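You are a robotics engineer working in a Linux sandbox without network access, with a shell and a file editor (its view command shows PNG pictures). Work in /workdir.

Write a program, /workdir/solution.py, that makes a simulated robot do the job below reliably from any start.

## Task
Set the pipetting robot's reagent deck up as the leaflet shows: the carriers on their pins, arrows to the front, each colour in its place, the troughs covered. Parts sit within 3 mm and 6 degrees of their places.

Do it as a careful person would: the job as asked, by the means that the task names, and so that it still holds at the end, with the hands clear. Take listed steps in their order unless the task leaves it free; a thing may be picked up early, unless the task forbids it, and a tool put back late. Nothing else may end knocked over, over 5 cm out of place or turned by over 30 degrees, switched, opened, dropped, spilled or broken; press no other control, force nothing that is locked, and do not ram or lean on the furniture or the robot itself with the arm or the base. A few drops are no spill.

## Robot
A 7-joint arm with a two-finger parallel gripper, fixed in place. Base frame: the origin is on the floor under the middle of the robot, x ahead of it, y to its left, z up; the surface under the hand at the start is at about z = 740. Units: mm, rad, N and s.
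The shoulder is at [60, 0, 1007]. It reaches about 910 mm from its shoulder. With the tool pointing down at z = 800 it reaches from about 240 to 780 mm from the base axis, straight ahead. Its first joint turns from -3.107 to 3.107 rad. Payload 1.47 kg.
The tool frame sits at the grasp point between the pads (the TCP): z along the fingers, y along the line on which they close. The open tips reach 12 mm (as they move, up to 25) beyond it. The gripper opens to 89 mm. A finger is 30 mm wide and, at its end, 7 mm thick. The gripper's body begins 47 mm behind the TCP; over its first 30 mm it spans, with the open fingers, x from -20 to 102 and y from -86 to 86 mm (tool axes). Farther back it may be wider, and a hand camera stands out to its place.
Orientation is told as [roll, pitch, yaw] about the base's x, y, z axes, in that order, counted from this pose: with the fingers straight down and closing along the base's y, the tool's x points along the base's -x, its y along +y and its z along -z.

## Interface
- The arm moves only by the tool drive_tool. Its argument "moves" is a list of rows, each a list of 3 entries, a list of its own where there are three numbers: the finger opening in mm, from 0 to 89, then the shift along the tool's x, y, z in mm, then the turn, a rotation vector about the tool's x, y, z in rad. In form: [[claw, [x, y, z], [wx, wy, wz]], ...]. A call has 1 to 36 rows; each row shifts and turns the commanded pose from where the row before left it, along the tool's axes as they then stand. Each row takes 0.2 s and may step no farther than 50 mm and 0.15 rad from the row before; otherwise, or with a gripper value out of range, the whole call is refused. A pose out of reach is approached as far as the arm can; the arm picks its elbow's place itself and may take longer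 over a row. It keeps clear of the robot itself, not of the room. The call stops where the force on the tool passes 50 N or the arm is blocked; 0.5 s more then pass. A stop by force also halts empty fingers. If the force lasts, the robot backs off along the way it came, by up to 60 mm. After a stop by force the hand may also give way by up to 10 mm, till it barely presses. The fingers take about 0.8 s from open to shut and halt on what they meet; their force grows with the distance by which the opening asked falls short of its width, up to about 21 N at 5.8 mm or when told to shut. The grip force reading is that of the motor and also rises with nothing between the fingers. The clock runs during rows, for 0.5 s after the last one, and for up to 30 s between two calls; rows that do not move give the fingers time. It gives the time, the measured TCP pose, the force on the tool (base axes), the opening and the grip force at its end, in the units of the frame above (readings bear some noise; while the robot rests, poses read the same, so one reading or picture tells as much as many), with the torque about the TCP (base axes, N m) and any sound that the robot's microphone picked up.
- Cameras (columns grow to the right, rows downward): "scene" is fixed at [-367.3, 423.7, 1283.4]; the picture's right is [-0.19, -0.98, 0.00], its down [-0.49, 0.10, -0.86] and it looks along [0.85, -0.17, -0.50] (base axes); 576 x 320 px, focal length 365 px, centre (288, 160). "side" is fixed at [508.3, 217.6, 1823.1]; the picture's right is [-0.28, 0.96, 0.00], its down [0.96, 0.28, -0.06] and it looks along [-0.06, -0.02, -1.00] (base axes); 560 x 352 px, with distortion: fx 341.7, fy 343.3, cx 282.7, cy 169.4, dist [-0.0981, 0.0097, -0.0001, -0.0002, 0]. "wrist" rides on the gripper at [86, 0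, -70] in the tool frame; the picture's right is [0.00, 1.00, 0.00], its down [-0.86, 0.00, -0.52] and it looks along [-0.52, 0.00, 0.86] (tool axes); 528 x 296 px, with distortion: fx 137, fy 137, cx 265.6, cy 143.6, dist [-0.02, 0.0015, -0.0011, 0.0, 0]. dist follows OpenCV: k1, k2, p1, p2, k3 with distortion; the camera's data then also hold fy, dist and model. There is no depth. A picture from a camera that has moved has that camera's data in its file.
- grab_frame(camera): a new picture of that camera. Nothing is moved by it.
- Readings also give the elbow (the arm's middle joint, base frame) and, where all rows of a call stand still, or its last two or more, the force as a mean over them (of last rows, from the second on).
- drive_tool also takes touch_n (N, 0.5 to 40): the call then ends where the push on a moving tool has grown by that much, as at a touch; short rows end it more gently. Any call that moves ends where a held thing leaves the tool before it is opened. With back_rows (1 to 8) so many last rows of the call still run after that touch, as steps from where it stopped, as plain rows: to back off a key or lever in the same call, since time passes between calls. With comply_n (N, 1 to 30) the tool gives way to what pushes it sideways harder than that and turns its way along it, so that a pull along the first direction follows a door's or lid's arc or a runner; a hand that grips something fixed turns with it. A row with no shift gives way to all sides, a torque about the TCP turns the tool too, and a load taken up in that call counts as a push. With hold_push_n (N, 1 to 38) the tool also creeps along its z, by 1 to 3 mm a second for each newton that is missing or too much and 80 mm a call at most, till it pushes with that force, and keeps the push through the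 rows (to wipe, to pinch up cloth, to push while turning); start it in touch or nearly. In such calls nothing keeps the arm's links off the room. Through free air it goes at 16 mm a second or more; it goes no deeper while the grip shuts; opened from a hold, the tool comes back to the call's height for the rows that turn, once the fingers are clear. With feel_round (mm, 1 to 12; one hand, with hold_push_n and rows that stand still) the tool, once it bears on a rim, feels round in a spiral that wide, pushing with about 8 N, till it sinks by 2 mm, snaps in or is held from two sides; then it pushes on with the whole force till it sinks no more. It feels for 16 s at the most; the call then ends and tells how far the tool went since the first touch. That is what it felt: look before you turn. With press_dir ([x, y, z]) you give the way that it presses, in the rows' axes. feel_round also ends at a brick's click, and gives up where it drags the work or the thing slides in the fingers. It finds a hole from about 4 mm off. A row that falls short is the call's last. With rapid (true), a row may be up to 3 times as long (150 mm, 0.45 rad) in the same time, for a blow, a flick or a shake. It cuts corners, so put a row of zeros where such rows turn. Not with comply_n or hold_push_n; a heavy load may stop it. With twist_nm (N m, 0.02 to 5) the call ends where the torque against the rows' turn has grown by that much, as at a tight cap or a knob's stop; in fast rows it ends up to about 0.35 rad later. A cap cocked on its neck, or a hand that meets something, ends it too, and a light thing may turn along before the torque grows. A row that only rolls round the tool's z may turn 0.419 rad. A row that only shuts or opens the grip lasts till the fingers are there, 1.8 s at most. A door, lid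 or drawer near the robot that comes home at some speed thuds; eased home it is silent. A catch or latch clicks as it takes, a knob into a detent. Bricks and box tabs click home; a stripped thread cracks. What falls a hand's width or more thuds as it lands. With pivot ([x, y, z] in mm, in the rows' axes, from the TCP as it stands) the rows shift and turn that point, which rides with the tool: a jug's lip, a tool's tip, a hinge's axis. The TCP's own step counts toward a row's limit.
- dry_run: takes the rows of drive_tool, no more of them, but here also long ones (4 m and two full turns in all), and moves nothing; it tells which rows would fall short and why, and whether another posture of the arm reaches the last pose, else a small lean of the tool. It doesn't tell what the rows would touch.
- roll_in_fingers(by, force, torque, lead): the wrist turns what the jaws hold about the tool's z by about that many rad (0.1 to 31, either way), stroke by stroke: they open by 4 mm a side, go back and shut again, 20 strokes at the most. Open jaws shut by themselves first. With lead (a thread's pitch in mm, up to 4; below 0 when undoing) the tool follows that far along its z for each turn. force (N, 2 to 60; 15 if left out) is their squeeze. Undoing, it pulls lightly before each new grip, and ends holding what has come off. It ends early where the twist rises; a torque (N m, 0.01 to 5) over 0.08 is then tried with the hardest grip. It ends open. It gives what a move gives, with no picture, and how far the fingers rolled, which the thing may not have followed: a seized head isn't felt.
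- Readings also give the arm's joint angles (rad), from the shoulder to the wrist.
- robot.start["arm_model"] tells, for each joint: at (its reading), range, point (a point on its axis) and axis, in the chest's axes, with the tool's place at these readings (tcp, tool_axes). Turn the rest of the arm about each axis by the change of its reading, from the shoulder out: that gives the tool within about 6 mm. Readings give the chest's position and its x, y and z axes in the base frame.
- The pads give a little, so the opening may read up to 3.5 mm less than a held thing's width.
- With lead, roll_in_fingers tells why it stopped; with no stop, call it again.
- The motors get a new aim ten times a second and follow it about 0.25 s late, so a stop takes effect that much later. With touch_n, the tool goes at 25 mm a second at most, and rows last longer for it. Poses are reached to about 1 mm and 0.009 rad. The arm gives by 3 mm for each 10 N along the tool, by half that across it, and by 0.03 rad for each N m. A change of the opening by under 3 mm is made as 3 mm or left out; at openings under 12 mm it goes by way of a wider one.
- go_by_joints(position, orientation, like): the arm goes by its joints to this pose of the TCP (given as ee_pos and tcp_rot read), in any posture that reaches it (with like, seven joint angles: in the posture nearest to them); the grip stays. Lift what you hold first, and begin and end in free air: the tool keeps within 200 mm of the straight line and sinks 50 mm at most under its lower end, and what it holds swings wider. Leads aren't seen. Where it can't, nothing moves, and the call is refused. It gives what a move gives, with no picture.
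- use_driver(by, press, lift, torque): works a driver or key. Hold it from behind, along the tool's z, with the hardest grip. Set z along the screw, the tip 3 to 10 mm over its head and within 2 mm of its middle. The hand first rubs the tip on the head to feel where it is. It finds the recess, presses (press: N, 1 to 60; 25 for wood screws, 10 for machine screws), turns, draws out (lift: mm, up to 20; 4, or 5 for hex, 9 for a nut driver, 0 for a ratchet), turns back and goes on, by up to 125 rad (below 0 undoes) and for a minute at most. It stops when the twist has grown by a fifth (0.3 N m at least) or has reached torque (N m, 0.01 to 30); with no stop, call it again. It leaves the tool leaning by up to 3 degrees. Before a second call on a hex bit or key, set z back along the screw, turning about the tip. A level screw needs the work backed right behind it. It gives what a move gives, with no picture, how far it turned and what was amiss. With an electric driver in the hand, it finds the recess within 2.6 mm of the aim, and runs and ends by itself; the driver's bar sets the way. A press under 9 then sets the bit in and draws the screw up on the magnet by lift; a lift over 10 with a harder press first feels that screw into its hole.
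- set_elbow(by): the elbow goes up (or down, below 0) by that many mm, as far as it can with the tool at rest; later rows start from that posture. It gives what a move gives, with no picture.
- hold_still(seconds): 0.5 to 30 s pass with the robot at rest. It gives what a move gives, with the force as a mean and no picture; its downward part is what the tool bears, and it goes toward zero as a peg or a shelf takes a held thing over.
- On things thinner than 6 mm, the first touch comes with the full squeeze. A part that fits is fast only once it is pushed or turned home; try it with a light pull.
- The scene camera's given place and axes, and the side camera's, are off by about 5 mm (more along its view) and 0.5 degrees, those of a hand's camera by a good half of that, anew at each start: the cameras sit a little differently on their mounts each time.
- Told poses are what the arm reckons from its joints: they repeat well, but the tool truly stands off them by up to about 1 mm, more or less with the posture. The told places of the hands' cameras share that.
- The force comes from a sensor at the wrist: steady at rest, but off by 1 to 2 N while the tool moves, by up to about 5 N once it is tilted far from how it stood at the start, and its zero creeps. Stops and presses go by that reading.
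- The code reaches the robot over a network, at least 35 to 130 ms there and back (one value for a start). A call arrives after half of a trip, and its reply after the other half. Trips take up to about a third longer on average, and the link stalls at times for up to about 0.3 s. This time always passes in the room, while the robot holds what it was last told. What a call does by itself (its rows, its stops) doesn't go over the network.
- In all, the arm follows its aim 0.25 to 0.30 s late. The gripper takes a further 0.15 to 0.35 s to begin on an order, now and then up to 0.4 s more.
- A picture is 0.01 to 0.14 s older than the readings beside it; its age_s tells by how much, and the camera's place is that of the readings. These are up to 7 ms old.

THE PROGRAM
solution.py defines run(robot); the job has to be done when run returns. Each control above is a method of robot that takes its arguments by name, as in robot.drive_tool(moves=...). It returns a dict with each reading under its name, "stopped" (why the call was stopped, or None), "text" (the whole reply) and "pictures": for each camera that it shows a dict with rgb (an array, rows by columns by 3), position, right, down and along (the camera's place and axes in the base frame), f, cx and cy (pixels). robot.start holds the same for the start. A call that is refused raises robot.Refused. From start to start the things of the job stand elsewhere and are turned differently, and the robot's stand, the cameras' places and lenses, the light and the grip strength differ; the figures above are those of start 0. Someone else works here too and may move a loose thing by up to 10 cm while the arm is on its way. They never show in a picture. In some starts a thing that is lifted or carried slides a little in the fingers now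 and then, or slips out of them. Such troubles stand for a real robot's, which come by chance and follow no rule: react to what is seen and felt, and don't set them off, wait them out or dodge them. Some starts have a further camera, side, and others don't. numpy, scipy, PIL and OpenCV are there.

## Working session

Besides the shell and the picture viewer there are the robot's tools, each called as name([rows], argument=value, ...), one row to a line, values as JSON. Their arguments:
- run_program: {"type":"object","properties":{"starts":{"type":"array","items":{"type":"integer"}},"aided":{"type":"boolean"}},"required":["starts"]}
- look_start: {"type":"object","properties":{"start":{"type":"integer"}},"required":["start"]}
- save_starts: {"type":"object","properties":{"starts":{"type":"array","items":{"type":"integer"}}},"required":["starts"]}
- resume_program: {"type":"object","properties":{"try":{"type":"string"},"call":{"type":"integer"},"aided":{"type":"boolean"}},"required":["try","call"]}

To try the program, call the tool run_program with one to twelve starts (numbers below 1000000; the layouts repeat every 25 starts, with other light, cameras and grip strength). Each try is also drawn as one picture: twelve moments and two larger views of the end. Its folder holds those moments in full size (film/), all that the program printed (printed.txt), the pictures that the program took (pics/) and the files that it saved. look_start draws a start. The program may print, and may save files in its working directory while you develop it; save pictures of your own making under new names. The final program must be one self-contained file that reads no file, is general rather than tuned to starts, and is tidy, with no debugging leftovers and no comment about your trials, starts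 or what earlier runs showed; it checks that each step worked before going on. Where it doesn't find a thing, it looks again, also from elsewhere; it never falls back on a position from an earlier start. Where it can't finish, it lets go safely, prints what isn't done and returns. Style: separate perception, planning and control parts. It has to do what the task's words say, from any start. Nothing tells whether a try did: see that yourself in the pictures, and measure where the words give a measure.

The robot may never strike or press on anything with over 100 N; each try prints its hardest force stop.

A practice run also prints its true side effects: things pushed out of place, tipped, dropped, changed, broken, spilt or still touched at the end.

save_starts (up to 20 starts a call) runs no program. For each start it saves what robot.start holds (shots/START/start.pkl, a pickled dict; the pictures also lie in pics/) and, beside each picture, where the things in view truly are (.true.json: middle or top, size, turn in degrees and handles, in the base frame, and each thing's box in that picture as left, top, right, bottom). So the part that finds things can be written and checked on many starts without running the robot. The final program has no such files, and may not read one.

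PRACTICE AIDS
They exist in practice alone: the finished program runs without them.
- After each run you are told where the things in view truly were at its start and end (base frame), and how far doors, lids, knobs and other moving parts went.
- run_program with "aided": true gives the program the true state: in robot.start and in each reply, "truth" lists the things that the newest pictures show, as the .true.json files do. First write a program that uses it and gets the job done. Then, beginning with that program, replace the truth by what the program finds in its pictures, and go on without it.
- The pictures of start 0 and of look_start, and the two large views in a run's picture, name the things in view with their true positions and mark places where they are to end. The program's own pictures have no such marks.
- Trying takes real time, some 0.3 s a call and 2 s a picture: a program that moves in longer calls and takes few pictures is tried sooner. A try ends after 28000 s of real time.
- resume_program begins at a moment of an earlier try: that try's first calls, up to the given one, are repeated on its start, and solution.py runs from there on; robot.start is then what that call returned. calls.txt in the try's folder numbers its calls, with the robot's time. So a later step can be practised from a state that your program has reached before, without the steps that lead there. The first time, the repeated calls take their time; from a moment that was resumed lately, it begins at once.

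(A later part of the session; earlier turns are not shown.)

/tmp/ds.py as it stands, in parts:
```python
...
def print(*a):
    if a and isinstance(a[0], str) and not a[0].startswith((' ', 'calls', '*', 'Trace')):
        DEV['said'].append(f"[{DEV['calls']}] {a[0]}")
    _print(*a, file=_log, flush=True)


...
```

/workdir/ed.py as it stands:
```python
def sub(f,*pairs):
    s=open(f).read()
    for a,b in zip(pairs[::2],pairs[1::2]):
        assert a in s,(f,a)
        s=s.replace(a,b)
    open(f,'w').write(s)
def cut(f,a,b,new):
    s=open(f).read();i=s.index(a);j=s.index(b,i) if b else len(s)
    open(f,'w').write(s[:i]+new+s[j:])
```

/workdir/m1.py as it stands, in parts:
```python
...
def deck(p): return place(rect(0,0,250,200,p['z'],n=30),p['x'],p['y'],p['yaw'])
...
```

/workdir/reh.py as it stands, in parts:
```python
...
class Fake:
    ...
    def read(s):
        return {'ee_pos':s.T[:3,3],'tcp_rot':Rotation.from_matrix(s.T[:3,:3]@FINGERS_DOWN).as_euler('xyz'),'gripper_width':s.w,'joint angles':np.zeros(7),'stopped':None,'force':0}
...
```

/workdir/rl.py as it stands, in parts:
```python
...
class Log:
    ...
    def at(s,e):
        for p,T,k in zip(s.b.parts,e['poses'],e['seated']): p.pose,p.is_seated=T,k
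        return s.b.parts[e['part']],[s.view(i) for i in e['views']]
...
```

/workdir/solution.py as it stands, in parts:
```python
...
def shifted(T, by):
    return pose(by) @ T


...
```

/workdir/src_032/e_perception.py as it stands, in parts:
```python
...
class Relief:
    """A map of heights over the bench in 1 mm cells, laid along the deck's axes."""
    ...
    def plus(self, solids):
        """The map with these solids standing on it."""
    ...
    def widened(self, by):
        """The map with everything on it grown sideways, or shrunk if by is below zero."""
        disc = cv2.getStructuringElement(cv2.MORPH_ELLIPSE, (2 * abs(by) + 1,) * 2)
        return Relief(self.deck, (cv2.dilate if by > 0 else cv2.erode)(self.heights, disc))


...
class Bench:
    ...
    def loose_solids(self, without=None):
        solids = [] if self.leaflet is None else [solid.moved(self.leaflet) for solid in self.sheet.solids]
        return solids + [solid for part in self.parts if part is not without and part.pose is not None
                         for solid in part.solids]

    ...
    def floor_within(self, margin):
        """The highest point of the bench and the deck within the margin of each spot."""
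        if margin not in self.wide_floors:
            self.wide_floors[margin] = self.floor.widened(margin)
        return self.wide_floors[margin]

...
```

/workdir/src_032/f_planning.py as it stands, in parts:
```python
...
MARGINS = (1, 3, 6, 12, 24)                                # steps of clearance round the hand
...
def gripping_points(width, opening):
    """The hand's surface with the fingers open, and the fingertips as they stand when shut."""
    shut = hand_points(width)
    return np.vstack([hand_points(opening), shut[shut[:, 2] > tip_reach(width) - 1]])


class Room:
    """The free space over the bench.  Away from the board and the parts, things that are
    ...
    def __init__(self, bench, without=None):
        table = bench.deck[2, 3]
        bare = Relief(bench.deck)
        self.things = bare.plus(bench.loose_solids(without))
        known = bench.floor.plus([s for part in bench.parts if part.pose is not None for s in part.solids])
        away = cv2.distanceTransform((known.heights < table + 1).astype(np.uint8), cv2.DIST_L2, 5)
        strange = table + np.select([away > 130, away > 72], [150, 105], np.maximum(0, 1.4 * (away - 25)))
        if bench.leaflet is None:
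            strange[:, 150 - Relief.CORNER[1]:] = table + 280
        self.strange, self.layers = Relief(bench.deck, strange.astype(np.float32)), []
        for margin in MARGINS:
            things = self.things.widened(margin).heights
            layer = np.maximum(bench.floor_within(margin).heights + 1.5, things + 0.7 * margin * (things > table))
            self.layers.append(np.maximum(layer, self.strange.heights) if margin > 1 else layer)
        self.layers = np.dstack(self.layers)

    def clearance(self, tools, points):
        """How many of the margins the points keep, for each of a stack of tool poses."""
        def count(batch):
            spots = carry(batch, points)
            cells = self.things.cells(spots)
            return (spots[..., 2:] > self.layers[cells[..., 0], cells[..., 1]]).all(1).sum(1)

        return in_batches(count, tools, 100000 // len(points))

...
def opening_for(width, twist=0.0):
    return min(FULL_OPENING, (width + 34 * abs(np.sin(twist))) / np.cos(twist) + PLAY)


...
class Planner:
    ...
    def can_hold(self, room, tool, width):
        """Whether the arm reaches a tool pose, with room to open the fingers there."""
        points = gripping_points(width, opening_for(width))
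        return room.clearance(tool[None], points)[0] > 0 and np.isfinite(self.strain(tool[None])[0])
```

run_program(starts=[515,501,517,521,516,522,519,507,510,505,502,524], aided=true)

```text
start 515: the program ran to its end; ended at 1156 s after 394 calls; force stops 0; side effects: none; picture: runs/032_start515/film.png
truly, at the start (base frame, mm): deck plate middle [456.0, 216.0, 761.0], turned -45.0 degrees; trough carrier middle [212.0, 529.0, 758.0], turned 144.0 degrees; vial carrier middle [253.0, 419.0, 758.0], turned -45.0 degrees; tip carrier middle [316.0, 356.0, 758.0], turned -45.0 degrees; reagent trough middle [629.0, 141.0, 768.0], turned -45.0 degrees; trough lid middle [784.0, -22.0, 759.0], turned 15.0 degrees; reagent trough middle [734.0, 59.0, 768.0], turned 32.0 degrees; trough lid middle [791.0, 114.0, 751.0], turned 57.0 degrees; dye vial middle [782.0, 201.0, 769.0], turned -44.0 degrees; dye vial middle [735.0, 173.0, 769.0], turned -101.0 degrees; dye vial middle [380.0, 99.0, 777.0], turned 154.0 degrees; dye vial middle [532.0, -111.0, 769.0], turned -154.0 degrees; pipette tip rack middle [732.0, -83.0, 771.0], turned -112.0 degrees; used tip cup middle [615.0, -38.0, 775.0], turned -111.0 degrees; deck kit board middle [445.0, 205.0, 752.0], turned -45.0 degrees; deck leaflet middle [639.0, 430.0, 873.0], turned -51.0 degrees
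truly, at the end (base frame, mm): deck plate middle [456.0, 216.0, 761.0], turned -45.0 degrees; trough carrier middle [398.0, 274.0, 773.0], turned -45.0 degrees; vial carrier middle [457.0, 216.0, 773.0], turned -45.0 degrees; tip carrier middle [515.0, 158.0, 773.0], turned -45.0 degrees; reagent trough middle [374.0, 249.0, 788.0], turned -45.0 degrees; trough lid middle [375.0, 250.0, 812.0], turned -45.0 degrees; reagent trough middle [423.0, 298.0, 788.0], turned 135.0 degrees; trough lid middle [423.0, 298.0, 812.0], turned 135.0 degrees; dye vial middle [419.0, 178.0, 797.0], turned -28.0 degrees; dye vial middle [444.0, 203.0, 797.0], turned -102.0 degrees; dye vial middle [470.0, 229.0, 797.0], turned 174.0 degrees; dye vial middle [495.0, 254.0, 797.0], turned -91.0 degrees; pipette tip rack middle [491.0, 134.0, 791.0], turned -45.0 degrees; used tip cup middle [544.0, 186.0, 795.0], turned -87.0 degrees; deck kit board middle [446.0, 205.0, 752.0], turned -45.0 degrees; deck leaflet middle [639.0, 430.0, 873.0], turned -51.0 degrees
[97] vial carrier: it does not go down into place; [394] The deck is set up.
rss 525 calls 394 pics 122 cpu 198 sim 1155.7 j3 -0.35 0.49

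start 501: the program ran to its end; ended at 1318 s after 418 calls; force stops 0; side effects: none; picture: runs/032_start501/film.png
truly, at the start (base frame, mm): deck plate middle [475.0, 380.0, 761.0], turned -90.0 degrees; trough carrier middle [458.0, 761.0, 758.0], turned 87.0 degrees; vial carrier middle [475.0, 667.0, 758.0], turned -90.0 degrees; tip carrier middle [475.0, 578.0, 758.0], turned -90.0 degrees; reagent trough middle [531.0, 192.0, 768.0], turned 167.0 degrees; trough lid middle [642.0, 0.0, 751.0], turned -168.0 degrees; reagent trough middle [544.0, 88.0, 768.0], turned -12.0 degrees; trough lid middle [417.0, 138.0, 759.0], turned -146.0 degrees; dye vial middle [336.0, 206.0, 777.0], turned -37.0 degrees; dye vial middle [297.0, 273.0, 769.0], turned -6.0 degrees; dye vial middle [455.0, -59.0, 749.0], turned 177.0 degrees; dye vial middle [314.0, 21.0, 769.0], turned 164.0 degrees; pipette tip rack middle [697.0, 98.0, 763.0], turned -17.0 degrees; used tip cup middle [304.0, 105.0, 767.0], turned -128.0 degrees; draining peg middle [361.0, -160.0, 793.0], turned -90.0 degrees; draining peg middle [409.0, -160.0, 793.0], turned -90.0 degrees
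truly, at the end (base frame, mm): deck plate middle [475.0, 380.0, 761.0], turned -90.0 degrees; trough carrier middle [474.0, 462.0, 773.0], turned -90.0 degrees; vial carrier middle [475.0, 381.0, 773.0], turned -90.0 degrees; tip carrier middle [475.0, 299.0, 773.0], turned -90.0 degrees; reagent trough middle [440.0, 462.0, 788.0], turned 90.0 degrees; trough lid middle [440.0, 462.0, 812.0], turned 90.0 degrees; reagent trough middle [510.0, 462.0, 788.0], turned -90.0 degrees; trough lid middle [510.0, 462.0, 812.0], turned -90.0 degrees; dye vial middle [421.0, 381.0, 797.0], turned -27.0 degrees; dye vial middle [457.0, 381.0, 797.0], turned -50.0 degrees; dye vial middle [493.0, 381.0, 797.0], turned -17.0 degrees; dye vial middle [530.0, 381.0, 797.0], turned 138.0 degrees; pipette tip rack middle [442.0, 298.0, 791.0], turned 90.0 degrees; used tip cup middle [516.0, 299.0, 795.0], turned -116.0 degrees; deck kit board middle [460.0, 380.0, 752.0], turned -90.0 degrees; deck leaflet middle [754.0, 398.0, 873.0], turned -85.0 degrees
[100] trough carrier: it slipped out of the fingers; [418] The deck is set up.
rss 528 calls 418 pics 128 cpu 249 sim 1318.0 j3 -0.67 0.38

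start 517: the program did not end by itself; ended at 81 s after 40 calls; force stops 0; side effects: none; picture: runs/032_start517/film.png
truly, at the start (base frame, mm): deck plate middle [421.0, 392.0, 761.0], turned -45.0 degrees; trough carrier middle [111.0, 710.0, 750.0], turned -52.0 degrees; vial carrier middle [243.0, 632.0, 758.0], turned 125.0 degrees; tip carrier middle [281.0, 532.0, 758.0], turned -45.0 degrees; reagent trough middle [594.0, 318.0, 768.0], turned -45.0 degrees; trough lid middle [724.0, 198.0, 759.0], turned -10.0 degrees; reagent trough middle [669.0, 245.0, 768.0], turned -19.0 degrees; trough lid middle [665.0, 115.0, 759.0], turned -177.0 degrees; dye vial middle [234.0, 331.0, 769.0], turned -155.0 degrees; dye vial middle [470.0, 222.0, 777.0], turned 176.0 degrees; dye vial middle [569.0, 206.0, 777.0], turned -99.0 degrees; dye vial middle [363.0, 226.0, 769.0], turned 136.0 degrees; pipette tip rack middle [811.0, 364.0, 763.0], turned 24.0 degrees; used tip cup middle [492.0, 80.0, 771.0], turned -119.0 degrees; deck kit board middle [410.0, 382.0, 752.0], turned -45.0 degrees; deck leaflet middle [616.0, 596.0, 873.0], turned -31.0 degrees
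truly, at the end (base frame, mm): deck plate middle [421.0, 392.0, 761.0], turned -45.0 degrees; trough carrier middle [111.0, 710.0, 750.0], turned -52.0 degrees; vial carrier middle [243.0, 632.0, 758.0], turned 125.0 degrees; tip carrier middle [281.0, 532.0, 758.0], turned -45.0 degrees; reagent trough middle [594.0, 318.0, 768.0], turned -45.0 degrees; trough lid middle [724.0, 198.0, 759.0], turned -10.0 degrees; reagent trough middle [669.0, 245.0, 768.0], turned -19.0 degrees; trough lid middle [665.0, 115.0, 759.0], turned -177.0 degrees; dye vial middle [234.0, 331.0, 769.0], turned -155.0 degrees; dye vial middle [470.0, 222.0, 777.0], turned 176.0 degrees; dye vial middle [569.0, 206.0, 777.0], turned -99.0 degrees; dye vial middle [363.0, 226.0, 769.0], turned 136.0 degrees; pipette tip rack middle [811.0, 364.0, 763.0], turned 24.0 degrees; used tip cup middle [492.0, 80.0, 771.0], turned -119.0 degrees; deck kit board middle [410.0, 382.0, 752.0], turned -45.0 degrees; deck leaflet middle [616.0, 596.0, 873.0], turned -31.0 degrees

start 521: the program ran to its end; ended at 1191 s after 395 calls; force stops 0; side effects: none; picture: runs/032_start521/film.png
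truly, at the start (base frame, mm): deck plate middle [425.0, -120.0, 761.0], turned -90.0 degrees; trough carrier middle [463.0, 272.0, 758.0], turned 116.0 degrees; vial carrier middle [425.0, 167.0, 758.0], turned -90.0 degrees; tip carrier middle [425.0, 78.0, 758.0], turned -90.0 degrees; reagent trough middle [495.0, -295.0, 768.0], turned -90.0 degrees; trough lid middle [370.0, -385.0, 759.0], turned 75.0 degrees; reagent trough middle [495.0, -355.0, 768.0], turned -90.0 degrees; trough lid middle [563.0, -420.0, 755.0], turned 160.0 degrees; dye vial middle [409.0, -337.0, 777.0], turned -115.0 degrees; dye vial middle [266.0, -478.0, 769.0], turned 29.0 degrees; dye vial middle [404.0, -559.0, 749.0], turned 180.0 degrees; dye vial middle [252.0, -239.0, 769.0], turned -162.0 degrees; pipette tip rack middle [516.0, -503.0, 771.0], turned -84.0 degrees; used tip cup middle [398.0, -481.0, 775.0], turned -165.0 degrees; deck kit board middle [410.0, -120.0, 752.0], turned -90.0 degrees; deck leaflet middle [697.0, -129.0, 873.0], turned -93.0 degrees
truly, at the end (base frame, mm): deck plate middle [425.0, -120.0, 761.0], turned -90.0 degrees; trough carrier middle [425.0, -38.0, 773.0], turned -90.0 degrees; vial carrier middle [426.0, -120.0, 773.0], turned -90.0 degrees; tip carrier middle [426.0, -202.0, 773.0], turned -90.0 degrees; reagent trough middle [391.0, -38.0, 788.0], turned -90.0 degrees; trough lid middle [392.0, -38.0, 812.0], turned 90.0 degrees; reagent trough middle [460.0, -38.0, 788.0], turned -90.0 degrees; trough lid middle [459.0, -39.0, 812.0], turned -90.0 degrees; dye vial middle [372.0, -120.0, 797.0], turned -93.0 degrees; dye vial middle [408.0, -120.0, 797.0], turned 85.0 degrees; dye vial middle [444.0, -120.0, 797.0], turned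 36.0 degrees; dye vial middle [480.0, -120.0, 797.0], turned -142.0 degrees; pipette tip rack middle [392.0, -202.0, 791.0], turned -90.0 degrees; used tip cup middle [466.0, -202.0, 795.0], turned -144.0 degrees; deck kit board middle [410.0, -120.0, 752.0], turned -90.0 degrees; deck leaflet middle [697.0, -129.0, 873.0], turned -93.0 degrees
[395] The deck is set up.
rss 522 calls 395 pics 124 cpu 212 sim 1191.0 j3 -0.62 1.36

start 516: the program ran to its end; ended at 1061 s after 351 calls; force stops 0; side effects: none; picture: runs/032_start516/film.png
truly, at the start (base frame, mm): deck plate middle [491.0, 251.0, 761.0], turned -45.0 degrees; trough carrier middle [233.0, 509.0, 758.0], turned -45.0 degrees; vial carrier middle [288.0, 454.0, 758.0], turned -45.0 degrees; tip carrier middle [351.0, 391.0, 758.0], turned -45.0 degrees; reagent trough middle [665.0, 177.0, 768.0], turned -45.0 degrees; trough lid middle [658.0, 46.0, 759.0], turned -176.0 degrees; reagent trough middle [707.0, 134.0, 768.0], turned -45.0 degrees; trough lid middle [724.0, -110.0, 757.0], turned -88.0 degrees; dye vial middle [433.0, 63.0, 769.0], turned -134.0 degrees; dye vial middle [885.0, 115.0, 769.0], turned -79.0 degrees; dye vial middle [626.0, -93.0, 777.0], turned -2.0 degrees; dye vial middle [675.0, -30.0, 777.0], turned -30.0 degrees; pipette tip rack middle [764.0, -53.0, 771.0], turned 48.0 degrees; used tip cup middle [855.0, 7.0, 771.0], turned -117.0 degrees; deck kit board middle [481.0, 240.0, 752.0], turned -45.0 degrees
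truly, at the end (base frame, mm): deck plate middle [491.0, 251.0, 761.0], turned -45.0 degrees; trough carrier middle [434.0, 309.0, 773.0], turned -45.0 degrees; vial carrier middle [491.0, 252.0, 773.0], turned -45.0 degrees; tip carrier middle [550.0, 193.0, 773.0], turned -45.0 degrees; reagent trough middle [409.0, 285.0, 788.0], turned -45.0 degrees; trough lid middle [409.0, 285.0, 812.0], turned 135.0 degrees; reagent trough middle [459.0, 334.0, 788.0], turned -45.0 degrees; trough lid middle [459.0, 334.0, 812.0], turned 135.0 degrees; dye vial middle [454.0, 213.0, 797.0], turned -118.0 degrees; dye vial middle [478.0, 238.0, 797.0], turned 102.0 degrees; dye vial middle [504.0, 265.0, 797.0], turned 49.0 degrees; dye vial middle [530.0, 290.0, 797.0], turned 19.0 degrees; pipette tip rack middle [526.0, 169.0, 791.0], turned 135.0 degrees; used tip cup middle [579.0, 222.0, 795.0], turned -54.0 degrees; deck kit board middle [481.0, 240.0, 752.0], turned -45.0 degrees; deck leaflet middle [686.0, 460.0, 873.0], turned -36.0 degrees
[351] The deck is set up.
rss 501 calls 351 pics 110 cpu 174 sim 1061.4 j3 -0.58 0.72

start 522: the program ran to its end; ended at 1073 s after 355 calls; force stops 0; side effects: none; picture: runs/032_start522/film.png
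truly, at the start (base frame, mm): deck plate middle [425.0, -70.0, 761.0], turned -90.0 degrees; trough carrier middle [425.0, 295.0, 758.0], turned -90.0 degrees; vial carrier middle [425.0, 217.0, 758.0], turned -90.0 degrees; tip carrier middle [425.0, 128.0, 758.0], turned -90.0 degrees; reagent trough middle [495.0, -245.0, 768.0], turned -90.0 degrees; trough lid middle [452.0, -466.0, 759.0], turned -179.0 degrees; reagent trough middle [503.0, -382.0, 768.0], turned -84.0 degrees; trough lid middle [379.0, -330.0, 759.0], turned -31.0 degrees; dye vial middle [323.0, -435.0, 777.0], turned 74.0 degrees; dye vial middle [251.0, -186.0, 769.0], turned -43.0 degrees; dye vial middle [283.0, -342.0, 777.0], turned -10.0 degrees; dye vial middle [252.0, -145.0, 769.0], turned 119.0 degrees; pipette tip rack middle [640.0, -368.0, 763.0], turned -148.0 degrees; used tip cup middle [531.0, -470.0, 775.0], turned 109.0 degrees; draining peg middle [311.0, -610.0, 793.0], turned -90.0 degrees; draining peg middle [359.0, -610.0, 793.0], turned -90.0 degrees
truly, at the end (base frame, mm): deck plate middle [425.0, -70.0, 761.0], turned -90.0 degrees; trough carrier middle [425.0, 12.0, 773.0], turned -90.0 degrees; vial carrier middle [425.0, -70.0, 773.0], turned -90.0 degrees; tip carrier middle [425.0, -152.0, 773.0], turned -90.0 degrees; reagent trough middle [391.0, 12.0, 788.0], turned 90.0 degrees; trough lid middle [391.0, 12.0, 812.0], turned 90.0 degrees; reagent trough middle [461.0, 12.0, 788.0], turned -90.0 degrees; trough lid middle [461.0, 12.0, 812.0], turned 90.0 degrees; dye vial middle [372.0, -70.0, 797.0], turned 97.0 degrees; dye vial middle [408.0, -71.0, 797.0], turned 1.0 degrees; dye vial middle [443.0, -71.0, 797.0], turned 45.0 degrees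; dye vial middle [480.0, -71.0, 797.0], turned 119.0 degrees; pipette tip rack middle [391.0, -153.0, 791.0], turned -90.0 degrees; used tip cup middle [465.0, -152.0, 795.0], turned 139.0 degrees; deck kit board middle [410.0, -70.0, 752.0], turned -90.0 degrees; deck leaflet middle [686.0, -85.0, 873.0], turned -93.0 degrees
[354] The deck is set up.
rss 520 calls 354 pics 110 cpu 177 sim 1073.4 j3 -0.59 0.59

start 519: the program ran to its end; ended at 1032 s after 347 calls; force stops 0; side effects: none; picture: runs/032_start519/film.png
truly, at the start (base frame, mm): deck plate middle [421.0, 322.0, 761.0], turned -45.0 degrees; trough carrier middle [163.0, 580.0, 758.0], turned -45.0 degrees; vial carrier middle [218.0, 525.0, 758.0], turned -45.0 degrees; tip carrier middle [281.0, 462.0, 758.0], turned -45.0 degrees; reagent trough middle [602.0, 256.0, 768.0], turned -150.0 degrees; trough lid middle [520.0, 142.0, 759.0], turned -16.0 degrees; reagent trough middle [636.0, 205.0, 768.0], turned -45.0 degrees; trough lid middle [782.0, 214.0, 751.0], turned -177.0 degrees; dye vial middle [687.0, 171.0, 777.0], turned -171.0 degrees; dye vial middle [612.0, 157.0, 777.0], turned -43.0 degrees; dye vial middle [632.0, 127.0, 777.0], turned -109.0 degrees; dye vial middle [648.0, -25.0, 777.0], turned -124.0 degrees; pipette tip rack middle [746.0, 104.0, 771.0], turned 178.0 degrees; used tip cup middle [520.0, -22.0, 770.0], turned 170.0 degrees; deck kit board middle [410.0, 311.0, 752.0], turned -45.0 degrees; deck leaflet middle [627.0, 499.0, 873.0], turned -54.0 degrees
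truly, at the end (base frame, mm): deck plate middle [421.0, 322.0, 761.0], turned -45.0 degrees; trough carrier middle [363.0, 380.0, 773.0], turned -45.0 degrees; vial carrier middle [421.0, 322.0, 773.0], turned -45.0 degrees; tip carrier middle [478.0, 264.0, 773.0], turned -45.0 degrees; reagent trough middle [338.0, 356.0, 788.0], turned -45.0 degrees; trough lid middle [388.0, 405.0, 812.0], turned -45.0 degrees; reagent trough middle [388.0, 405.0, 788.0], turned -45.0 degrees; trough lid middle [338.0, 357.0, 812.0], turned -45.0 degrees; dye vial middle [383.0, 284.0, 797.0], turned -159.0 degrees; dye vial middle [409.0, 309.0, 797.0], turned 37.0 degrees; dye vial middle [435.0, 334.0, 797.0], turned -71.0 degrees; dye vial middle [460.0, 360.0, 797.0], turned -79.0 degrees; pipette tip rack middle [455.0, 240.0, 791.0], turned 135.0 degrees; used tip cup middle [507.0, 292.0, 795.0], turned -133.0 degrees; deck kit board middle [410.0, 311.0, 752.0], turned -45.0 degrees; deck leaflet middle [627.0, 499.0, 873.0], turned -54.0 degrees
[347] The deck is set up.
rss 494 calls 347 pics 110 cpu 162 sim 1031.8 j3 -0.55 0.41

start 507: the program ran to its end; ended at 1088 s after 366 calls; force stops 0; side effects: none; picture: runs/032_start507/film.png
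truly, at the start (base frame, mm): deck plate middle [425.0, -70.0, 761.0], turned -90.0 degrees; trough carrier middle [425.0, 295.0, 758.0], turned -90.0 degrees; vial carrier middle [425.0, 217.0, 758.0], turned -90.0 degrees; tip carrier middle [425.0, 128.0, 758.0], turned -90.0 degrees; reagent trough middle [495.0, -245.0, 768.0], turned -90.0 degrees; trough lid middle [280.0, -180.0, 759.0], turned 20.0 degrees; reagent trough middle [506.0, -313.0, 768.0], turned 158.0 degrees; trough lid middle [659.0, -370.0, 751.0], turned 51.0 degrees; dye vial middle [430.0, -326.0, 777.0], turned -28.0 degrees; dye vial middle [430.0, -489.0, 769.0], turned -115.0 degrees; dye vial middle [252.0, -293.0, 769.0], turned 145.0 degrees; dye vial middle [534.0, -372.0, 777.0], turned -98.0 degrees; pipette tip rack middle [501.0, -494.0, 768.0], turned 66.0 degrees; used tip cup middle [372.0, -474.0, 775.0], turned 6.0 degrees; draining peg middle [311.0, -610.0, 793.0], turned -90.0 degrees; draining peg middle [359.0, -610.0, 793.0], turned -90.0 degrees
truly, at the end (base frame, mm): deck plate middle [425.0, -70.0, 761.0], turned -90.0 degrees; trough carrier middle [425.0, 12.0, 773.0], turned -90.0 degrees; vial carrier middle [425.0, -70.0, 773.0], turned -90.0 degrees; tip carrier middle [426.0, -152.0, 773.0], turned -90.0 degrees; reagent trough middle [391.0, 12.0, 788.0], turned -90.0 degrees; trough lid middle [461.0, 11.0, 812.0], turned 90.0 degrees; reagent trough middle [461.0, 12.0, 788.0], turned -90.0 degrees; trough lid middle [391.0, 12.0, 812.0], turned -90.0 degrees; dye vial middle [372.0, -70.0, 797.0], turned 5.0 degrees; dye vial middle [408.0, -71.0, 797.0], turned -72.0 degrees; dye vial middle [443.0, -71.0, 797.0], turned 156.0 degrees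; dye vial middle [479.0, -71.0, 797.0], turned -66.0 degrees; pipette tip rack middle [392.0, -152.0, 791.0], turned -90.0 degrees; used tip cup middle [466.0, -152.0, 795.0], turned 54.0 degrees; deck kit board middle [410.0, -70.0, 752.0], turned -90.0 degrees; deck leaflet middle [670.0, -99.0, 873.0], turned -90.0 degrees
[183] lid of the white trough: it does not go down into place; [366] The deck is set up.
rss 492 calls 366 pics 110 cpu 178 sim 1088.2 j3 -0.49 0.44

start 510: the program ran to its end; ended at 1024 s after 352 calls; force stops 0; side effects: none; picture: runs/032_start510/film.png
truly, at the start (base frame, mm): deck plate middle [385.0, 286.0, 761.0], turned -45.0 degrees; trough carrier middle [130.0, 567.0, 758.0], turned -51.0 degrees; vial carrier middle [182.0, 489.0, 758.0], turned -45.0 degrees; tip carrier middle [245.0, 426.0, 758.0], turned -45.0 degrees; reagent trough middle [552.0, 231.0, 768.0], turned -51.0 degrees; trough lid middle [716.0, 54.0, 759.0], turned -3.0 degrees; reagent trough middle [601.0, 170.0, 768.0], turned -45.0 degrees; trough lid middle [495.0, 144.0, 759.0], turned -150.0 degrees; dye vial middle [606.0, -47.0, 777.0], turned -23.0 degrees; dye vial middle [548.0, -76.0, 777.0], turned -91.0 degrees; dye vial middle [571.0, 79.0, 777.0], turned 153.0 degrees; dye vial middle [493.0, -67.0, 769.0], turned -59.0 degrees; pipette tip rack middle [739.0, 208.0, 763.0], turned -104.0 degrees; used tip cup middle [634.0, 18.0, 775.0], turned 141.0 degrees; deck kit board middle [375.0, 276.0, 752.0], turned -45.0 degrees
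truly, at the end (base frame, mm): deck plate middle [385.0, 286.0, 761.0], turned -45.0 degrees; trough carrier middle [328.0, 344.0, 773.0], turned -45.0 degrees; vial carrier middle [386.0, 286.0, 773.0], turned -45.0 degrees; tip carrier middle [444.0, 229.0, 773.0], turned -45.0 degrees; reagent trough middle [304.0, 320.0, 788.0], turned -45.0 degrees; trough lid middle [304.0, 320.0, 812.0], turned -45.0 degrees; reagent trough middle [353.0, 369.0, 788.0], turned -45.0 degrees; trough lid middle [353.0, 369.0, 812.0], turned -45.0 degrees; dye vial middle [348.0, 249.0, 797.0], turned -10.0 degrees; dye vial middle [374.0, 274.0, 797.0], turned -40.0 degrees; dye vial middle [399.0, 299.0, 797.0], turned -167.0 degrees; dye vial middle [424.0, 325.0, 797.0], turned -6.0 degrees; pipette tip rack middle [420.0, 205.0, 791.0], turned 135.0 degrees; used tip cup middle [473.0, 258.0, 795.0], turned 171.0 degrees; deck kit board middle [375.0, 276.0, 752.0], turned -45.0 degrees; deck leaflet middle [574.0, 502.0, 873.0], turned -48.0 degrees
[352] The deck is set up.
rss 495 calls 352 pics 110 cpu 154 sim 1023.7 j3 -0.41 0.39

start 505: the program ran to its end; ended at 1269 s after 408 calls; force stops 0; side effects: none; picture: runs/032_start505/film.png
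truly, at the start (base frame, mm): deck plate middle [375.0, 380.0, 761.0], turned -90.0 degrees; trough carrier middle [375.0, 745.0, 758.0], turned -90.0 degrees; vial carrier middle [375.0, 667.0, 758.0], turned -90.0 degrees; tip carrier middle [375.0, 578.0, 758.0], turned -90.0 degrees; reagent trough middle [460.0, 203.0, 768.0], turned -84.0 degrees; trough lid middle [451.0, -26.0, 759.0], turned -104.0 degrees; reagent trough middle [445.0, 145.0, 768.0], turned -90.0 degrees; trough lid middle [315.0, 23.0, 759.0], turned 83.0 degrees; dye vial middle [358.0, 221.0, 777.0], turned 29.0 degrees; dye vial middle [212.0, 363.0, 769.0], turned 173.0 degrees; dye vial middle [389.0, 0.0, 777.0], turned 139.0 degrees; dye vial middle [195.0, 161.0, 769.0], turned 110.0 degrees; pipette tip rack middle [562.0, 93.0, 763.0], turned -139.0 degrees; used tip cup middle [340.0, 81.0, 775.0], turned -156.0 degrees; deck kit board middle [360.0, 380.0, 752.0], turned -90.0 degrees
truly, at the end (base frame, mm): deck plate middle [375.0, 380.0, 761.0], turned -90.0 degrees; trough carrier middle [375.0, 462.0, 773.0], turned -90.0 degrees; vial carrier middle [375.0, 380.0, 773.0], turned -90.0 degrees; tip carrier middle [375.0, 298.0, 773.0], turned -90.0 degrees; reagent trough middle [340.0, 463.0, 788.0], turned -90.0 degrees; trough lid middle [339.0, 463.0, 812.0], turned 90.0 degrees; reagent trough middle [411.0, 463.0, 788.0], turned -90.0 degrees; trough lid middle [411.0, 463.0, 812.0], turned 90.0 degrees; dye vial middle [321.0, 381.0, 797.0], turned 12.0 degrees; dye vial middle [358.0, 380.0, 797.0], turned 110.0 degrees; dye vial middle [394.0, 380.0, 797.0], turned 160.0 degrees; dye vial middle [429.0, 381.0, 797.0], turned 74.0 degrees; pipette tip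 rack middle [341.0, 299.0, 791.0], turned 90.0 degrees; used tip cup middle [416.0, 298.0, 795.0], turned -129.0 degrees; deck kit board middle [360.0, 380.0, 752.0], turned -90.0 degrees; deck leaflet middle [633.0, 376.0, 873.0], turned -87.0 degrees
[51] tip carrier: it slipped out of the fingers; [72] tip carrier: it slipped out of the fingers; [204] lid of the white trough: it is not between the fingers; [408] The deck is set up.
rss 502 calls 408 pics 124 cpu 205 sim 1269.0 j3 -0.98 0.53

start 502: the program ran to its end; ended at 1006 s after 346 calls; force stops 0; side effects: none; picture: runs/032_start502/film.png
truly, at the start (base frame, mm): deck plate middle [421.0, 322.0, 761.0], turned -45.0 degrees; trough carrier middle [180.0, 631.0, 758.0], turned -56.0 degrees; vial carrier middle [226.0, 523.0, 758.0], turned -31.0 degrees; tip carrier middle [281.0, 462.0, 758.0], turned -45.0 degrees; reagent trough middle [598.0, 268.0, 768.0], turned -69.0 degrees; trough lid middle [528.0, 182.0, 759.0], turned -45.0 degrees; reagent trough middle [636.0, 205.0, 768.0], turned -45.0 degrees; trough lid middle [590.0, 146.0, 759.0], turned -112.0 degrees; dye vial middle [540.0, 101.0, 777.0], turned 95.0 degrees; dye vial middle [370.0, 146.0, 769.0], turned 76.0 degrees; dye vial middle [705.0, 40.0, 777.0], turned 53.0 degrees; dye vial middle [532.0, 6.0, 777.0], turned 138.0 degrees; pipette tip rack middle [758.0, 183.0, 768.0], turned 1.0 degrees; used tip cup middle [692.0, 134.0, 775.0], turned -58.0 degrees; draining peg middle [722.0, -141.0, 793.0], turned -45.0 degrees; draining peg middle [756.0, -107.0, 793.0], turned -45.0 degrees
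truly, at the end (base frame, mm): deck plate middle [421.0, 322.0, 761.0], turned -45.0 degrees; trough carrier middle [363.0, 380.0, 773.0], turned -45.0 degrees; vial carrier middle [421.0, 322.0, 773.0], turned -45.0 degrees; tip carrier middle [479.0, 264.0, 773.0], turned -45.0 degrees; reagent trough middle [339.0, 355.0, 788.0], turned -45.0 degrees; trough lid middle [339.0, 355.0, 812.0], turned -45.0 degrees; reagent trough middle [389.0, 404.0, 788.0], turned -45.0 degrees; trough lid middle [389.0, 404.0, 812.0], turned -45.0 degrees; dye vial middle [384.0, 284.0, 797.0], turned 132.0 degrees; dye vial middle [409.0, 309.0, 797.0], turned 99.0 degrees; dye vial middle [435.0, 335.0, 797.0], turned 101.0 degrees; dye vial middle [460.0, 360.0, 797.0], turned 178.0 degrees; pipette tip rack middle [455.0, 241.0, 791.0], turned -45.0 degrees; used tip cup middle [508.0, 292.0, 795.0], turned -41.0 degrees; deck kit board middle [410.0, 311.0, 752.0], turned -45.0 degrees; deck leaflet middle [648.0, 499.0, 873.0], turned -47.0 degrees
[346] The deck is set up.
rss 492 calls 346 pics 110 cpu 152 sim 1006.1 j3 -0.41 0.42

start 524: the program did not end by itself; ended at 141 s after 53 calls; force stops 0; side effects: none; picture: runs/032_start524/film.png
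truly, at the start (base frame, mm): deck plate middle [456.0, 216.0, 761.0], turned -45.0 degrees; trough carrier middle [177.0, 477.0, 758.0], turned -18.0 degrees; vial carrier middle [253.0, 419.0, 758.0], turned -45.0 degrees; tip carrier middle [316.0, 356.0, 758.0], turned -45.0 degrees; reagent trough middle [629.0, 141.0, 768.0], turned -45.0 degrees; trough lid middle [564.0, 76.0, 759.0], turned -45.0 degrees; reagent trough middle [659.0, 99.0, 768.0], turned -24.0 degrees; trough lid middle [439.0, 26.0, 759.0], turned -172.0 degrees; dye vial middle [585.0, -21.0, 777.0], turned -30.0 degrees; dye vial middle [699.0, 71.0, 777.0], turned -23.0 degrees; dye vial middle [804.0, 33.0, 777.0], turned -10.0 degrees; dye vial middle [729.0, 20.0, 777.0], turned 8.0 degrees; pipette tip rack middle [801.0, -31.0, 770.0], turned -132.0 degrees; used tip cup middle [626.0, -122.0, 775.0], turned -45.0 degrees; deck kit board middle [445.0, 205.0, 752.0], turned -45.0 degrees; deck leaflet middle [649.0, 396.0, 873.0], turned -44.0 degrees
truly, at the end (base frame, mm): deck plate middle [456.0, 216.0, 761.0], turned -45.0 degrees; trough carrier middle [177.0, 477.0, 758.0], turned -18.0 degrees; vial carrier middle [253.0, 419.0, 758.0], turned -45.0 degrees; tip carrier middle [514.0, 158.0, 773.0], turned -45.0 degrees; reagent trough middle [629.0, 141.0, 768.0], turned -45.0 degrees; trough lid middle [564.0, 76.0, 759.0], turned -45.0 degrees; reagent trough middle [659.0, 99.0, 768.0], turned -24.0 degrees; trough lid middle [439.0, 26.0, 759.0], turned -172.0 degrees; dye vial middle [585.0, -21.0, 777.0], turned -30.0 degrees; dye vial middle [699.0, 71.0, 777.0], turned -23.0 degrees; dye vial middle [804.0, 33.0, 777.0], turned -10.0 degrees; dye vial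 middle [729.0, 21.0, 777.0], turned 8.0 degrees; pipette tip rack middle [801.0, -31.0, 770.0], turned -132.0 degrees; used tip cup middle [626.0, -122.0, 775.0], turned -45.0 degrees; deck kit board middle [445.0, 205.0, 752.0], turned -45.0 degrees; deck leaflet middle [649.0, 396.0, 873.0], turned -44.0 degrees
```

```bash
cd /workdir; for s in 517 524; do echo == $s; ls runs/032_start$s; cat runs/032_start$s/printed.txt | tail -5; tail -4 runs/032_start$s/dev.txt | cut -c1-200; tail -3 runs/032_start$s/calls.txt | cut -c1-200; done; free -m; cat /sys/fs/cgroup/memory.max /sys/fs/cgroup/memory.events /sys/fs/cgroup/memory.peak 2>/dev/null; dmesg 2>/dev/null | tail -5; df -h /workdir /tmp
```

```text
== 517
calls.txt
dev.txt
film
film.png
pics
printed.txt
solution.py
  [36] find brown trough v14 @[280.  72.  27.] ERR [ 0.1  0.6 -0.3] yaw -0 tilt 0/0 sh1.98@0.5 sh1.72@0.4 sh1.68@0.3 sh1.81@1.0 sh2.18@0.7 sh1.85@0.9 sh1.80@0.9 c0.83 e0.50 n88
  [36] find used tip cup v14 @[ 271. -170.   31.] ERR [-0.3  0.8  0.4] yaw -0 tilt 15/15 sh0.50@0.2 sh0.81@0.3 sh1.84@0.7 sh0.71@0.4 sh1.40@0.7 sh0.57@0.4 c0.83 e0.46 n77
  [40] find tip carrier v[16, 17] @[-198.   -0.   17.] ERR [-0.4  1.1 -0.3] yaw -0 tilt 0/0 c0.94 e0.67 n158
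  [40] plan tip carrier seat w56 lean 0.00->0.00 tw 0 grip [ 0.  0. 24.] cost 0.25
38 76.3 s grab_frame
39 80.8 s drive_tool
40 81.4 s grab_frame
== 524
calls.txt
dev.txt
film
film.png
pics
printed.txt
solution.py
  [40] find tip carrier v[16, 17] @[-198.   -1.   17.] ERR [-0.7 -0.9 -1.3] yaw -0 tilt 0/0 c0.94 e0.67 n158
  [40] plan tip carrier seat w56 lean 0.00->0.00 tw 0 grip [ 0.  0. 27.] cost 0.30
  [50] in hand tip carrier v[20] @[82.  0. 78.] ERR [-0.5 -0.5 -0.5] yaw -0 tilt 1/1 slid [-0.  -0.2 -0.5] -0.006 [5.7 5.7 5.7 5.6 4.5 3.2 5.8] c0.87 e0.64 n55
  [51] lowered short 0.2 f [-0.7, -2.3, 1.2] None
51 136.8 s drive_tool
52 139.5 s drive_tool
53 141.1 s drive_tool
               total        used        free      shared  buff/cache   available
Mem:            3984         365        3418          13         440        3619
Swap:              0           0           0
Filesystem      Size  Used Avail Use% Mounted on
/dev/vda        252G  8.4G   73G  11% /
/dev/vda        252G  8.4G   73G  11% /
```

```bash
cd /workdir && export OMP_NUM_THREADS=1 OPENBLAS_NUM_THREADS=1 && python3 - <<'E'
from ed import cut
cut('src/f_planning.py','''        table = bench.deck[2, 3]
        bare = Relief(bench.deck)''','''    def clearance(self''','''        table = np.float32(bench.deck[2, 3])
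        self.things, self.strange = Relief(bench.deck).plus(bench.loose_solids(without)), self._strange(bench)
        self.layers = np.empty((*Relief.CELLS, len(MARGINS)), np.float32)
        for layer, margin in zip(np.moveaxis(self.layers, -1, 0), MARGINS):
            things = self.things.widened(margin).heights
            things[things > table] += 0.7 * margin
            layer[:] = np.maximum(things, bench.floor_within(margin).heights + 1.5)
            if margin > 1:
                layer[:] = np.maximum(layer, self.strange.heights)

    @staticmethod
    def _strange(bench):
        """How high the things may be that are not known."""
        table = np.float32(bench.deck[2, 3])
        known = bench.floor.plus([s for part in bench.parts if part.pose is not None for s in part.solids])
        away = cv2.distanceTransform((known.heights < table + 1).astype(np.uint8), cv2.DIST_L2, 5)
        heights = np.maximum(0, 1.4 * (away - 25))
        heights[away > 72], heights[away > 130] = 105, 150
        if bench.leaflet is None:
            heights[:, 150 - Relief.CORNER[1]:] = 280
        return Relief(bench.deck, table + heights)

''')
E
cat src_032/*.py note.py > lib_old.py; ./build.sh lib; cat > /tmp/cmp.py <<'E'
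import sys; sys.path.insert(0,'/workdir')
from rl import *
import lib_old
print(np.__version__)
L=Log('032_start501');e=L.ev[20];p,_=L.at(e)
for w in (None,p):
  for leaf in (L.b.leaflet,None):
    L.b.leaflet=leaf
    a,b=lib.Room(L.b,w),lib_old.Room(L.b,w)
    print(a.layers.dtype,abs(a.layers-b.layers).max(),abs(a.strange.heights-b.strange.heights).max(),a.strange.heights.dtype, (abs(a.layers-b.layers)>.01).sum())
E
python3 /tmp/cmp.py; python3 mem.py 032_start501 | grep -v "^find"
```

```text
2.3.5
float32 6.103515625e-05 6.1035156e-05 float32 0
float32 6.103515625e-05 6.1035156e-05 float32 0
float32 6.103515625e-05 6.1035156e-05 float32 0
float32 6.103515625e-05 6.1035156e-05 float32 0
numpy VmRSS 28 RssAnon 13 VmHWM 28
cv2 VmRSS 44 RssAnon 17 VmHWM 44
scipy VmRSS 79 RssAnon 37 VmHWM 79
log VmRSS 95 RssAnon 51 VmHWM 95
bench                          now 1 peak 1 | VmRSS 97 RssAnon 53 VmHWM 97 t 0
deck                           now 12 peak 59 | VmRSS 149 RssAnon 99 VmHWM 170 t 1
deck2                          now 16 peak 69 | VmRSS 159 RssAnon 109 VmHWM 180 t 3
room                           now 88 peak 106 | VmRSS 217 RssAnon 166 VmHWM 217 t 3
cal                            now 23 peak 88 | VmRSS 187 RssAnon 136 VmHWM 216 t 4
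leaflet                        now 39 peak 56 | VmRSS 187 RssAnon 136 VmHWM 216 t 5
viewpoint                      now 111 peak 129 | VmRSS 244 RssAnon 193 VmHWM 244 t 6
route                          now 111 peak 117 | VmRSS 244 RssAnon 193 VmHWM 244 t 6
effort                         now 145 peak 176 | VmRSS 295 RssAnon 244 VmHWM 295 t 85
views gone                     now 38 peak 145 | VmRSS 295 RssAnon 244 VmHWM 295 t 85
transfer trough carrier        now 81 peak 103 | VmRSS 295 RssAnon 244 VmHWM 295 t 119
room2                          now 123 peak 141 | VmRSS 332 RssAnon 281 VmHWM 332 t 119
transfer vial carrier          now 82 peak 123 | VmRSS 291 RssAnon 240 VmHWM 332 t 125
room2                          now 124 peak 142 | VmRSS 332 RssAnon 281 VmHWM 332 t 125
transfer tip carrier           now 83 peak 124 | VmRSS 291 RssAnon 240 VmHWM 332 t 127
room2                          now 125 peak 143 | VmRSS 332 RssAnon 281 VmHWM 332 t 128
transfer red vial              now 83 peak 125 | VmRSS 291 RssAnon 240 VmHWM 332 t 129
room2                          now 125 peak 143 | VmRSS 332 RssAnon 281 VmHWM 332 t 129
transfer yellow vial           now 83 peak 125 | VmRSS 291 RssAnon 240 VmHWM 332 t 130
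room2                          now 125 peak 143 | VmRSS 332 RssAnon 281 VmHWM 332 t 130
```

```bash
cd /workdir && show(){ awk -v a=$2 -v b=$3 '{ if (match($0,/\[[0-9]+\]/)) n=substr($0,RSTART+1,RLENGTH-2)+0; if (n>=a && n<=b) print }' runs/$1/dev.txt | grep -v "confirm" | cut -c1-210; }; show 032_start515 60 112; echo; show 032_start507 150 198; echo; grep -E "\[(199|20[0-4])\]" runs/032_start505/dev.txt | cut -c1-200
```

```text
  [63] find vial carrier v[23, 24] @[-287.   -0.   17.] ERR [ 0.3  0.3 -0.7] yaw 0 tilt 0/0 c0.81 e0.68 n131
  [63] plan vial carrier seat w34 lean 0.00->0.00 tw 0 grip [ 0.  0. 27.] cost 0.31
  [73] in hand vial carrier v[27] @[ 0.  0. 79.] ERR [-0.1  1.4 -0.1] yaw 0 tilt 0/0 slid [-0.1 -0.2 -1.2] -0.001 [7.2 7.2 7.2 7.2 3.8 7.1 7.1] c0.92 e0.67 n40
  [76] in hand vial carrier v[28] @[-288.    0.   62.] ERR [0.4 0.8 0.2] yaw 0 tilt 0/0 slid [ 0.3  0.1 -0.3] -0.000 [7.  7.  7.  6.9 3.8 3.7 7.2] c0.91 e0.67 n40
  [79] in hand vial carrier v[29] @[-287.   -0.   63.] ERR [ 0.5  1.2 -0.4] yaw -0 tilt 0/0 slid [-0.5 -0.4 -0.2] 0.000 [6.8 6.8 6.8 6.8 6.7 6.6 7.1] c0.91 e0.67 n40
  [82] in hand vial carrier v[30] @[-287.    0.   62.] ERR [ 0.5  0.8 -0.4] yaw -0 tilt 0/0 slid [0.5 0.2 0.7] -0.000 [6.8 6.8 6.9 6.8 3.7 3.8 7.1] c0.91 e0.67 n40
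  [85] in hand vial carrier v[31] @[-287.    0.   63.] ERR [ 0.6  0.7 -0.4] yaw -0 tilt 0/0 slid [0.1 0.1 0.4] -0.000 [7.2 7.2 7.1 7.2 3.5 3.8 7.2] c0.91 e0.68 n40
  [88] in hand vial carrier v[32] @[-254.  -15.   64.] ERR [-0.3  1.4 -0.5] yaw -0 tilt 0/0 slid [-0.3 -0.  -0.5] -0.000 [7.3 7.3 7.4 7.4 7.4 7.2 7.3] c0.92 e0.68 n40
  [91] in hand vial carrier v[33] @[-287.   -0.   63.] ERR [-0.2  0.8 -0.5] yaw 0 tilt 0/0 slid [0.1 0.3 0.1] 0.000 [7.1 7.1 7.  7.2 3.7 3.4 7.2] c0.91 e0.68 n40
  [94] in hand vial carrier v[34] @[-287.    0.   62.] ERR [ 0.6  0.5 -0. ] yaw 0 tilt 0/0 slid [0.1 0.  0.1] 0.000 [7.1 7.1 7.  7.2 3.6 3.8 7.2] c0.91 e0.68 n40
vial carrier: it does not go down into place
  [103] find vial carrier v[35, 36] @[-287.    0.   18.] ERR [ 0.3  0.5 -0.6] yaw 0 tilt 0/0 c0.81 e0.68 n131
  [103] plan vial carrier seat w34 lean 0.00->0.00 tw 0 grip [ 0.  0. 27.] cost 0.31

  [157] find brown trough v[49, 50] @[-82.  36.  47.] ERR [ 0.4 -0.6 -0.9] yaw -0 tilt 0/0 home 5.52 free 5.62 sh2.55@0.9 sh1.77@0.9 c0.90 e0.52 n74
  [157] miss brown trough [ 0.1  0.8 -0.1] tilt 0.000 yaw 0.003
  [161] find lid of the white trough v[51, 52] @[299. 235.  11.] ERR [-0.1 -0.7 -0.6] yaw -0 tilt 0/0 c0.95 e0.56 n103
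  [161] plan lid of the white trough seat w28 lean 0.26->0.26 tw 0 grip [-6.  0. 39.] cost 7.41
  [172] in hand lid of the white trough v[55] @[-83. -34. 120.] ERR [0.6 2.  2.5] yaw 1 tilt 0/2 slid [-0.9  0.  -3.8] -0.000 [1.3 1.3 1.2 1.3 1.2 1.2 1.2] c0.29 e0.42 n47
lid of the white trough: it does not go down into place
  [189] find lid of the white trough v[56, 57] @[-82. -34.  71.] ERR [ 0.1 -0.3 -0.9] yaw -0 tilt 0/0 home 5.27 free 5.50 c0.92 e0.44 n89
  [189] miss lid of the white trough [ 0.1  0.6 -0. ] tilt 0.000 yaw -0.000
  [194] find lid of the brown trough v[58, 59] @[ 111. -145.   19.] ERR [-0.1 -0.4 -0.6] yaw -1 tilt 0/0 c0.91 e0.50 n91
  [194] plan lid of the brown trough seat w12 lean 0.00->0.00 tw 0 grip [ 0.  0. 41.] cost 1.47
  [194] plan lid of the brown trough seat w12 lean 0.26->0.26 tw 0 grip [ 0.  7. 41.] cost 1.28

  [203] confirm lid of the white trough v[64] @[406.  76.  18.] ERR [ 0.6  0.6 -0.6] yaw -1 tilt 0/0 c0.82 e0.16 n62
```

```bash
cd /workdir && python3 - <<'E'
from ed import sub
sub('src/f_planning.py','''        """Whether the arm reaches a tool pose, with room to open the fingers there."""
        points = gripping_points(width, opening_for(width))
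''','''        """Whether the arm reaches a tool pose, with room to open the fingers there; the tips may touch down."""
        points, tool = gripping_points(width, opening_for(width)), shifted(tool, 2.5 * Z)
''')
E
./build.sh lib; ./build.sh dev.py && python3 -c "import ast;ast.parse(open('solution.py').read())" && awk 'length>120' src/*.py; cat > ck.py <<'E'
"""ck.py : paste-free check is not possible (truth is only in the tool's reply); this lists setbacks per run"""
import sys,glob
for d in sorted(glob.glob(f'runs/{sys.argv[1]}*')):
    print(d[5:],open(d+'/printed.txt').read().strip().replace('\n',' | ')[:400])
E
```

```text
(no output)
```

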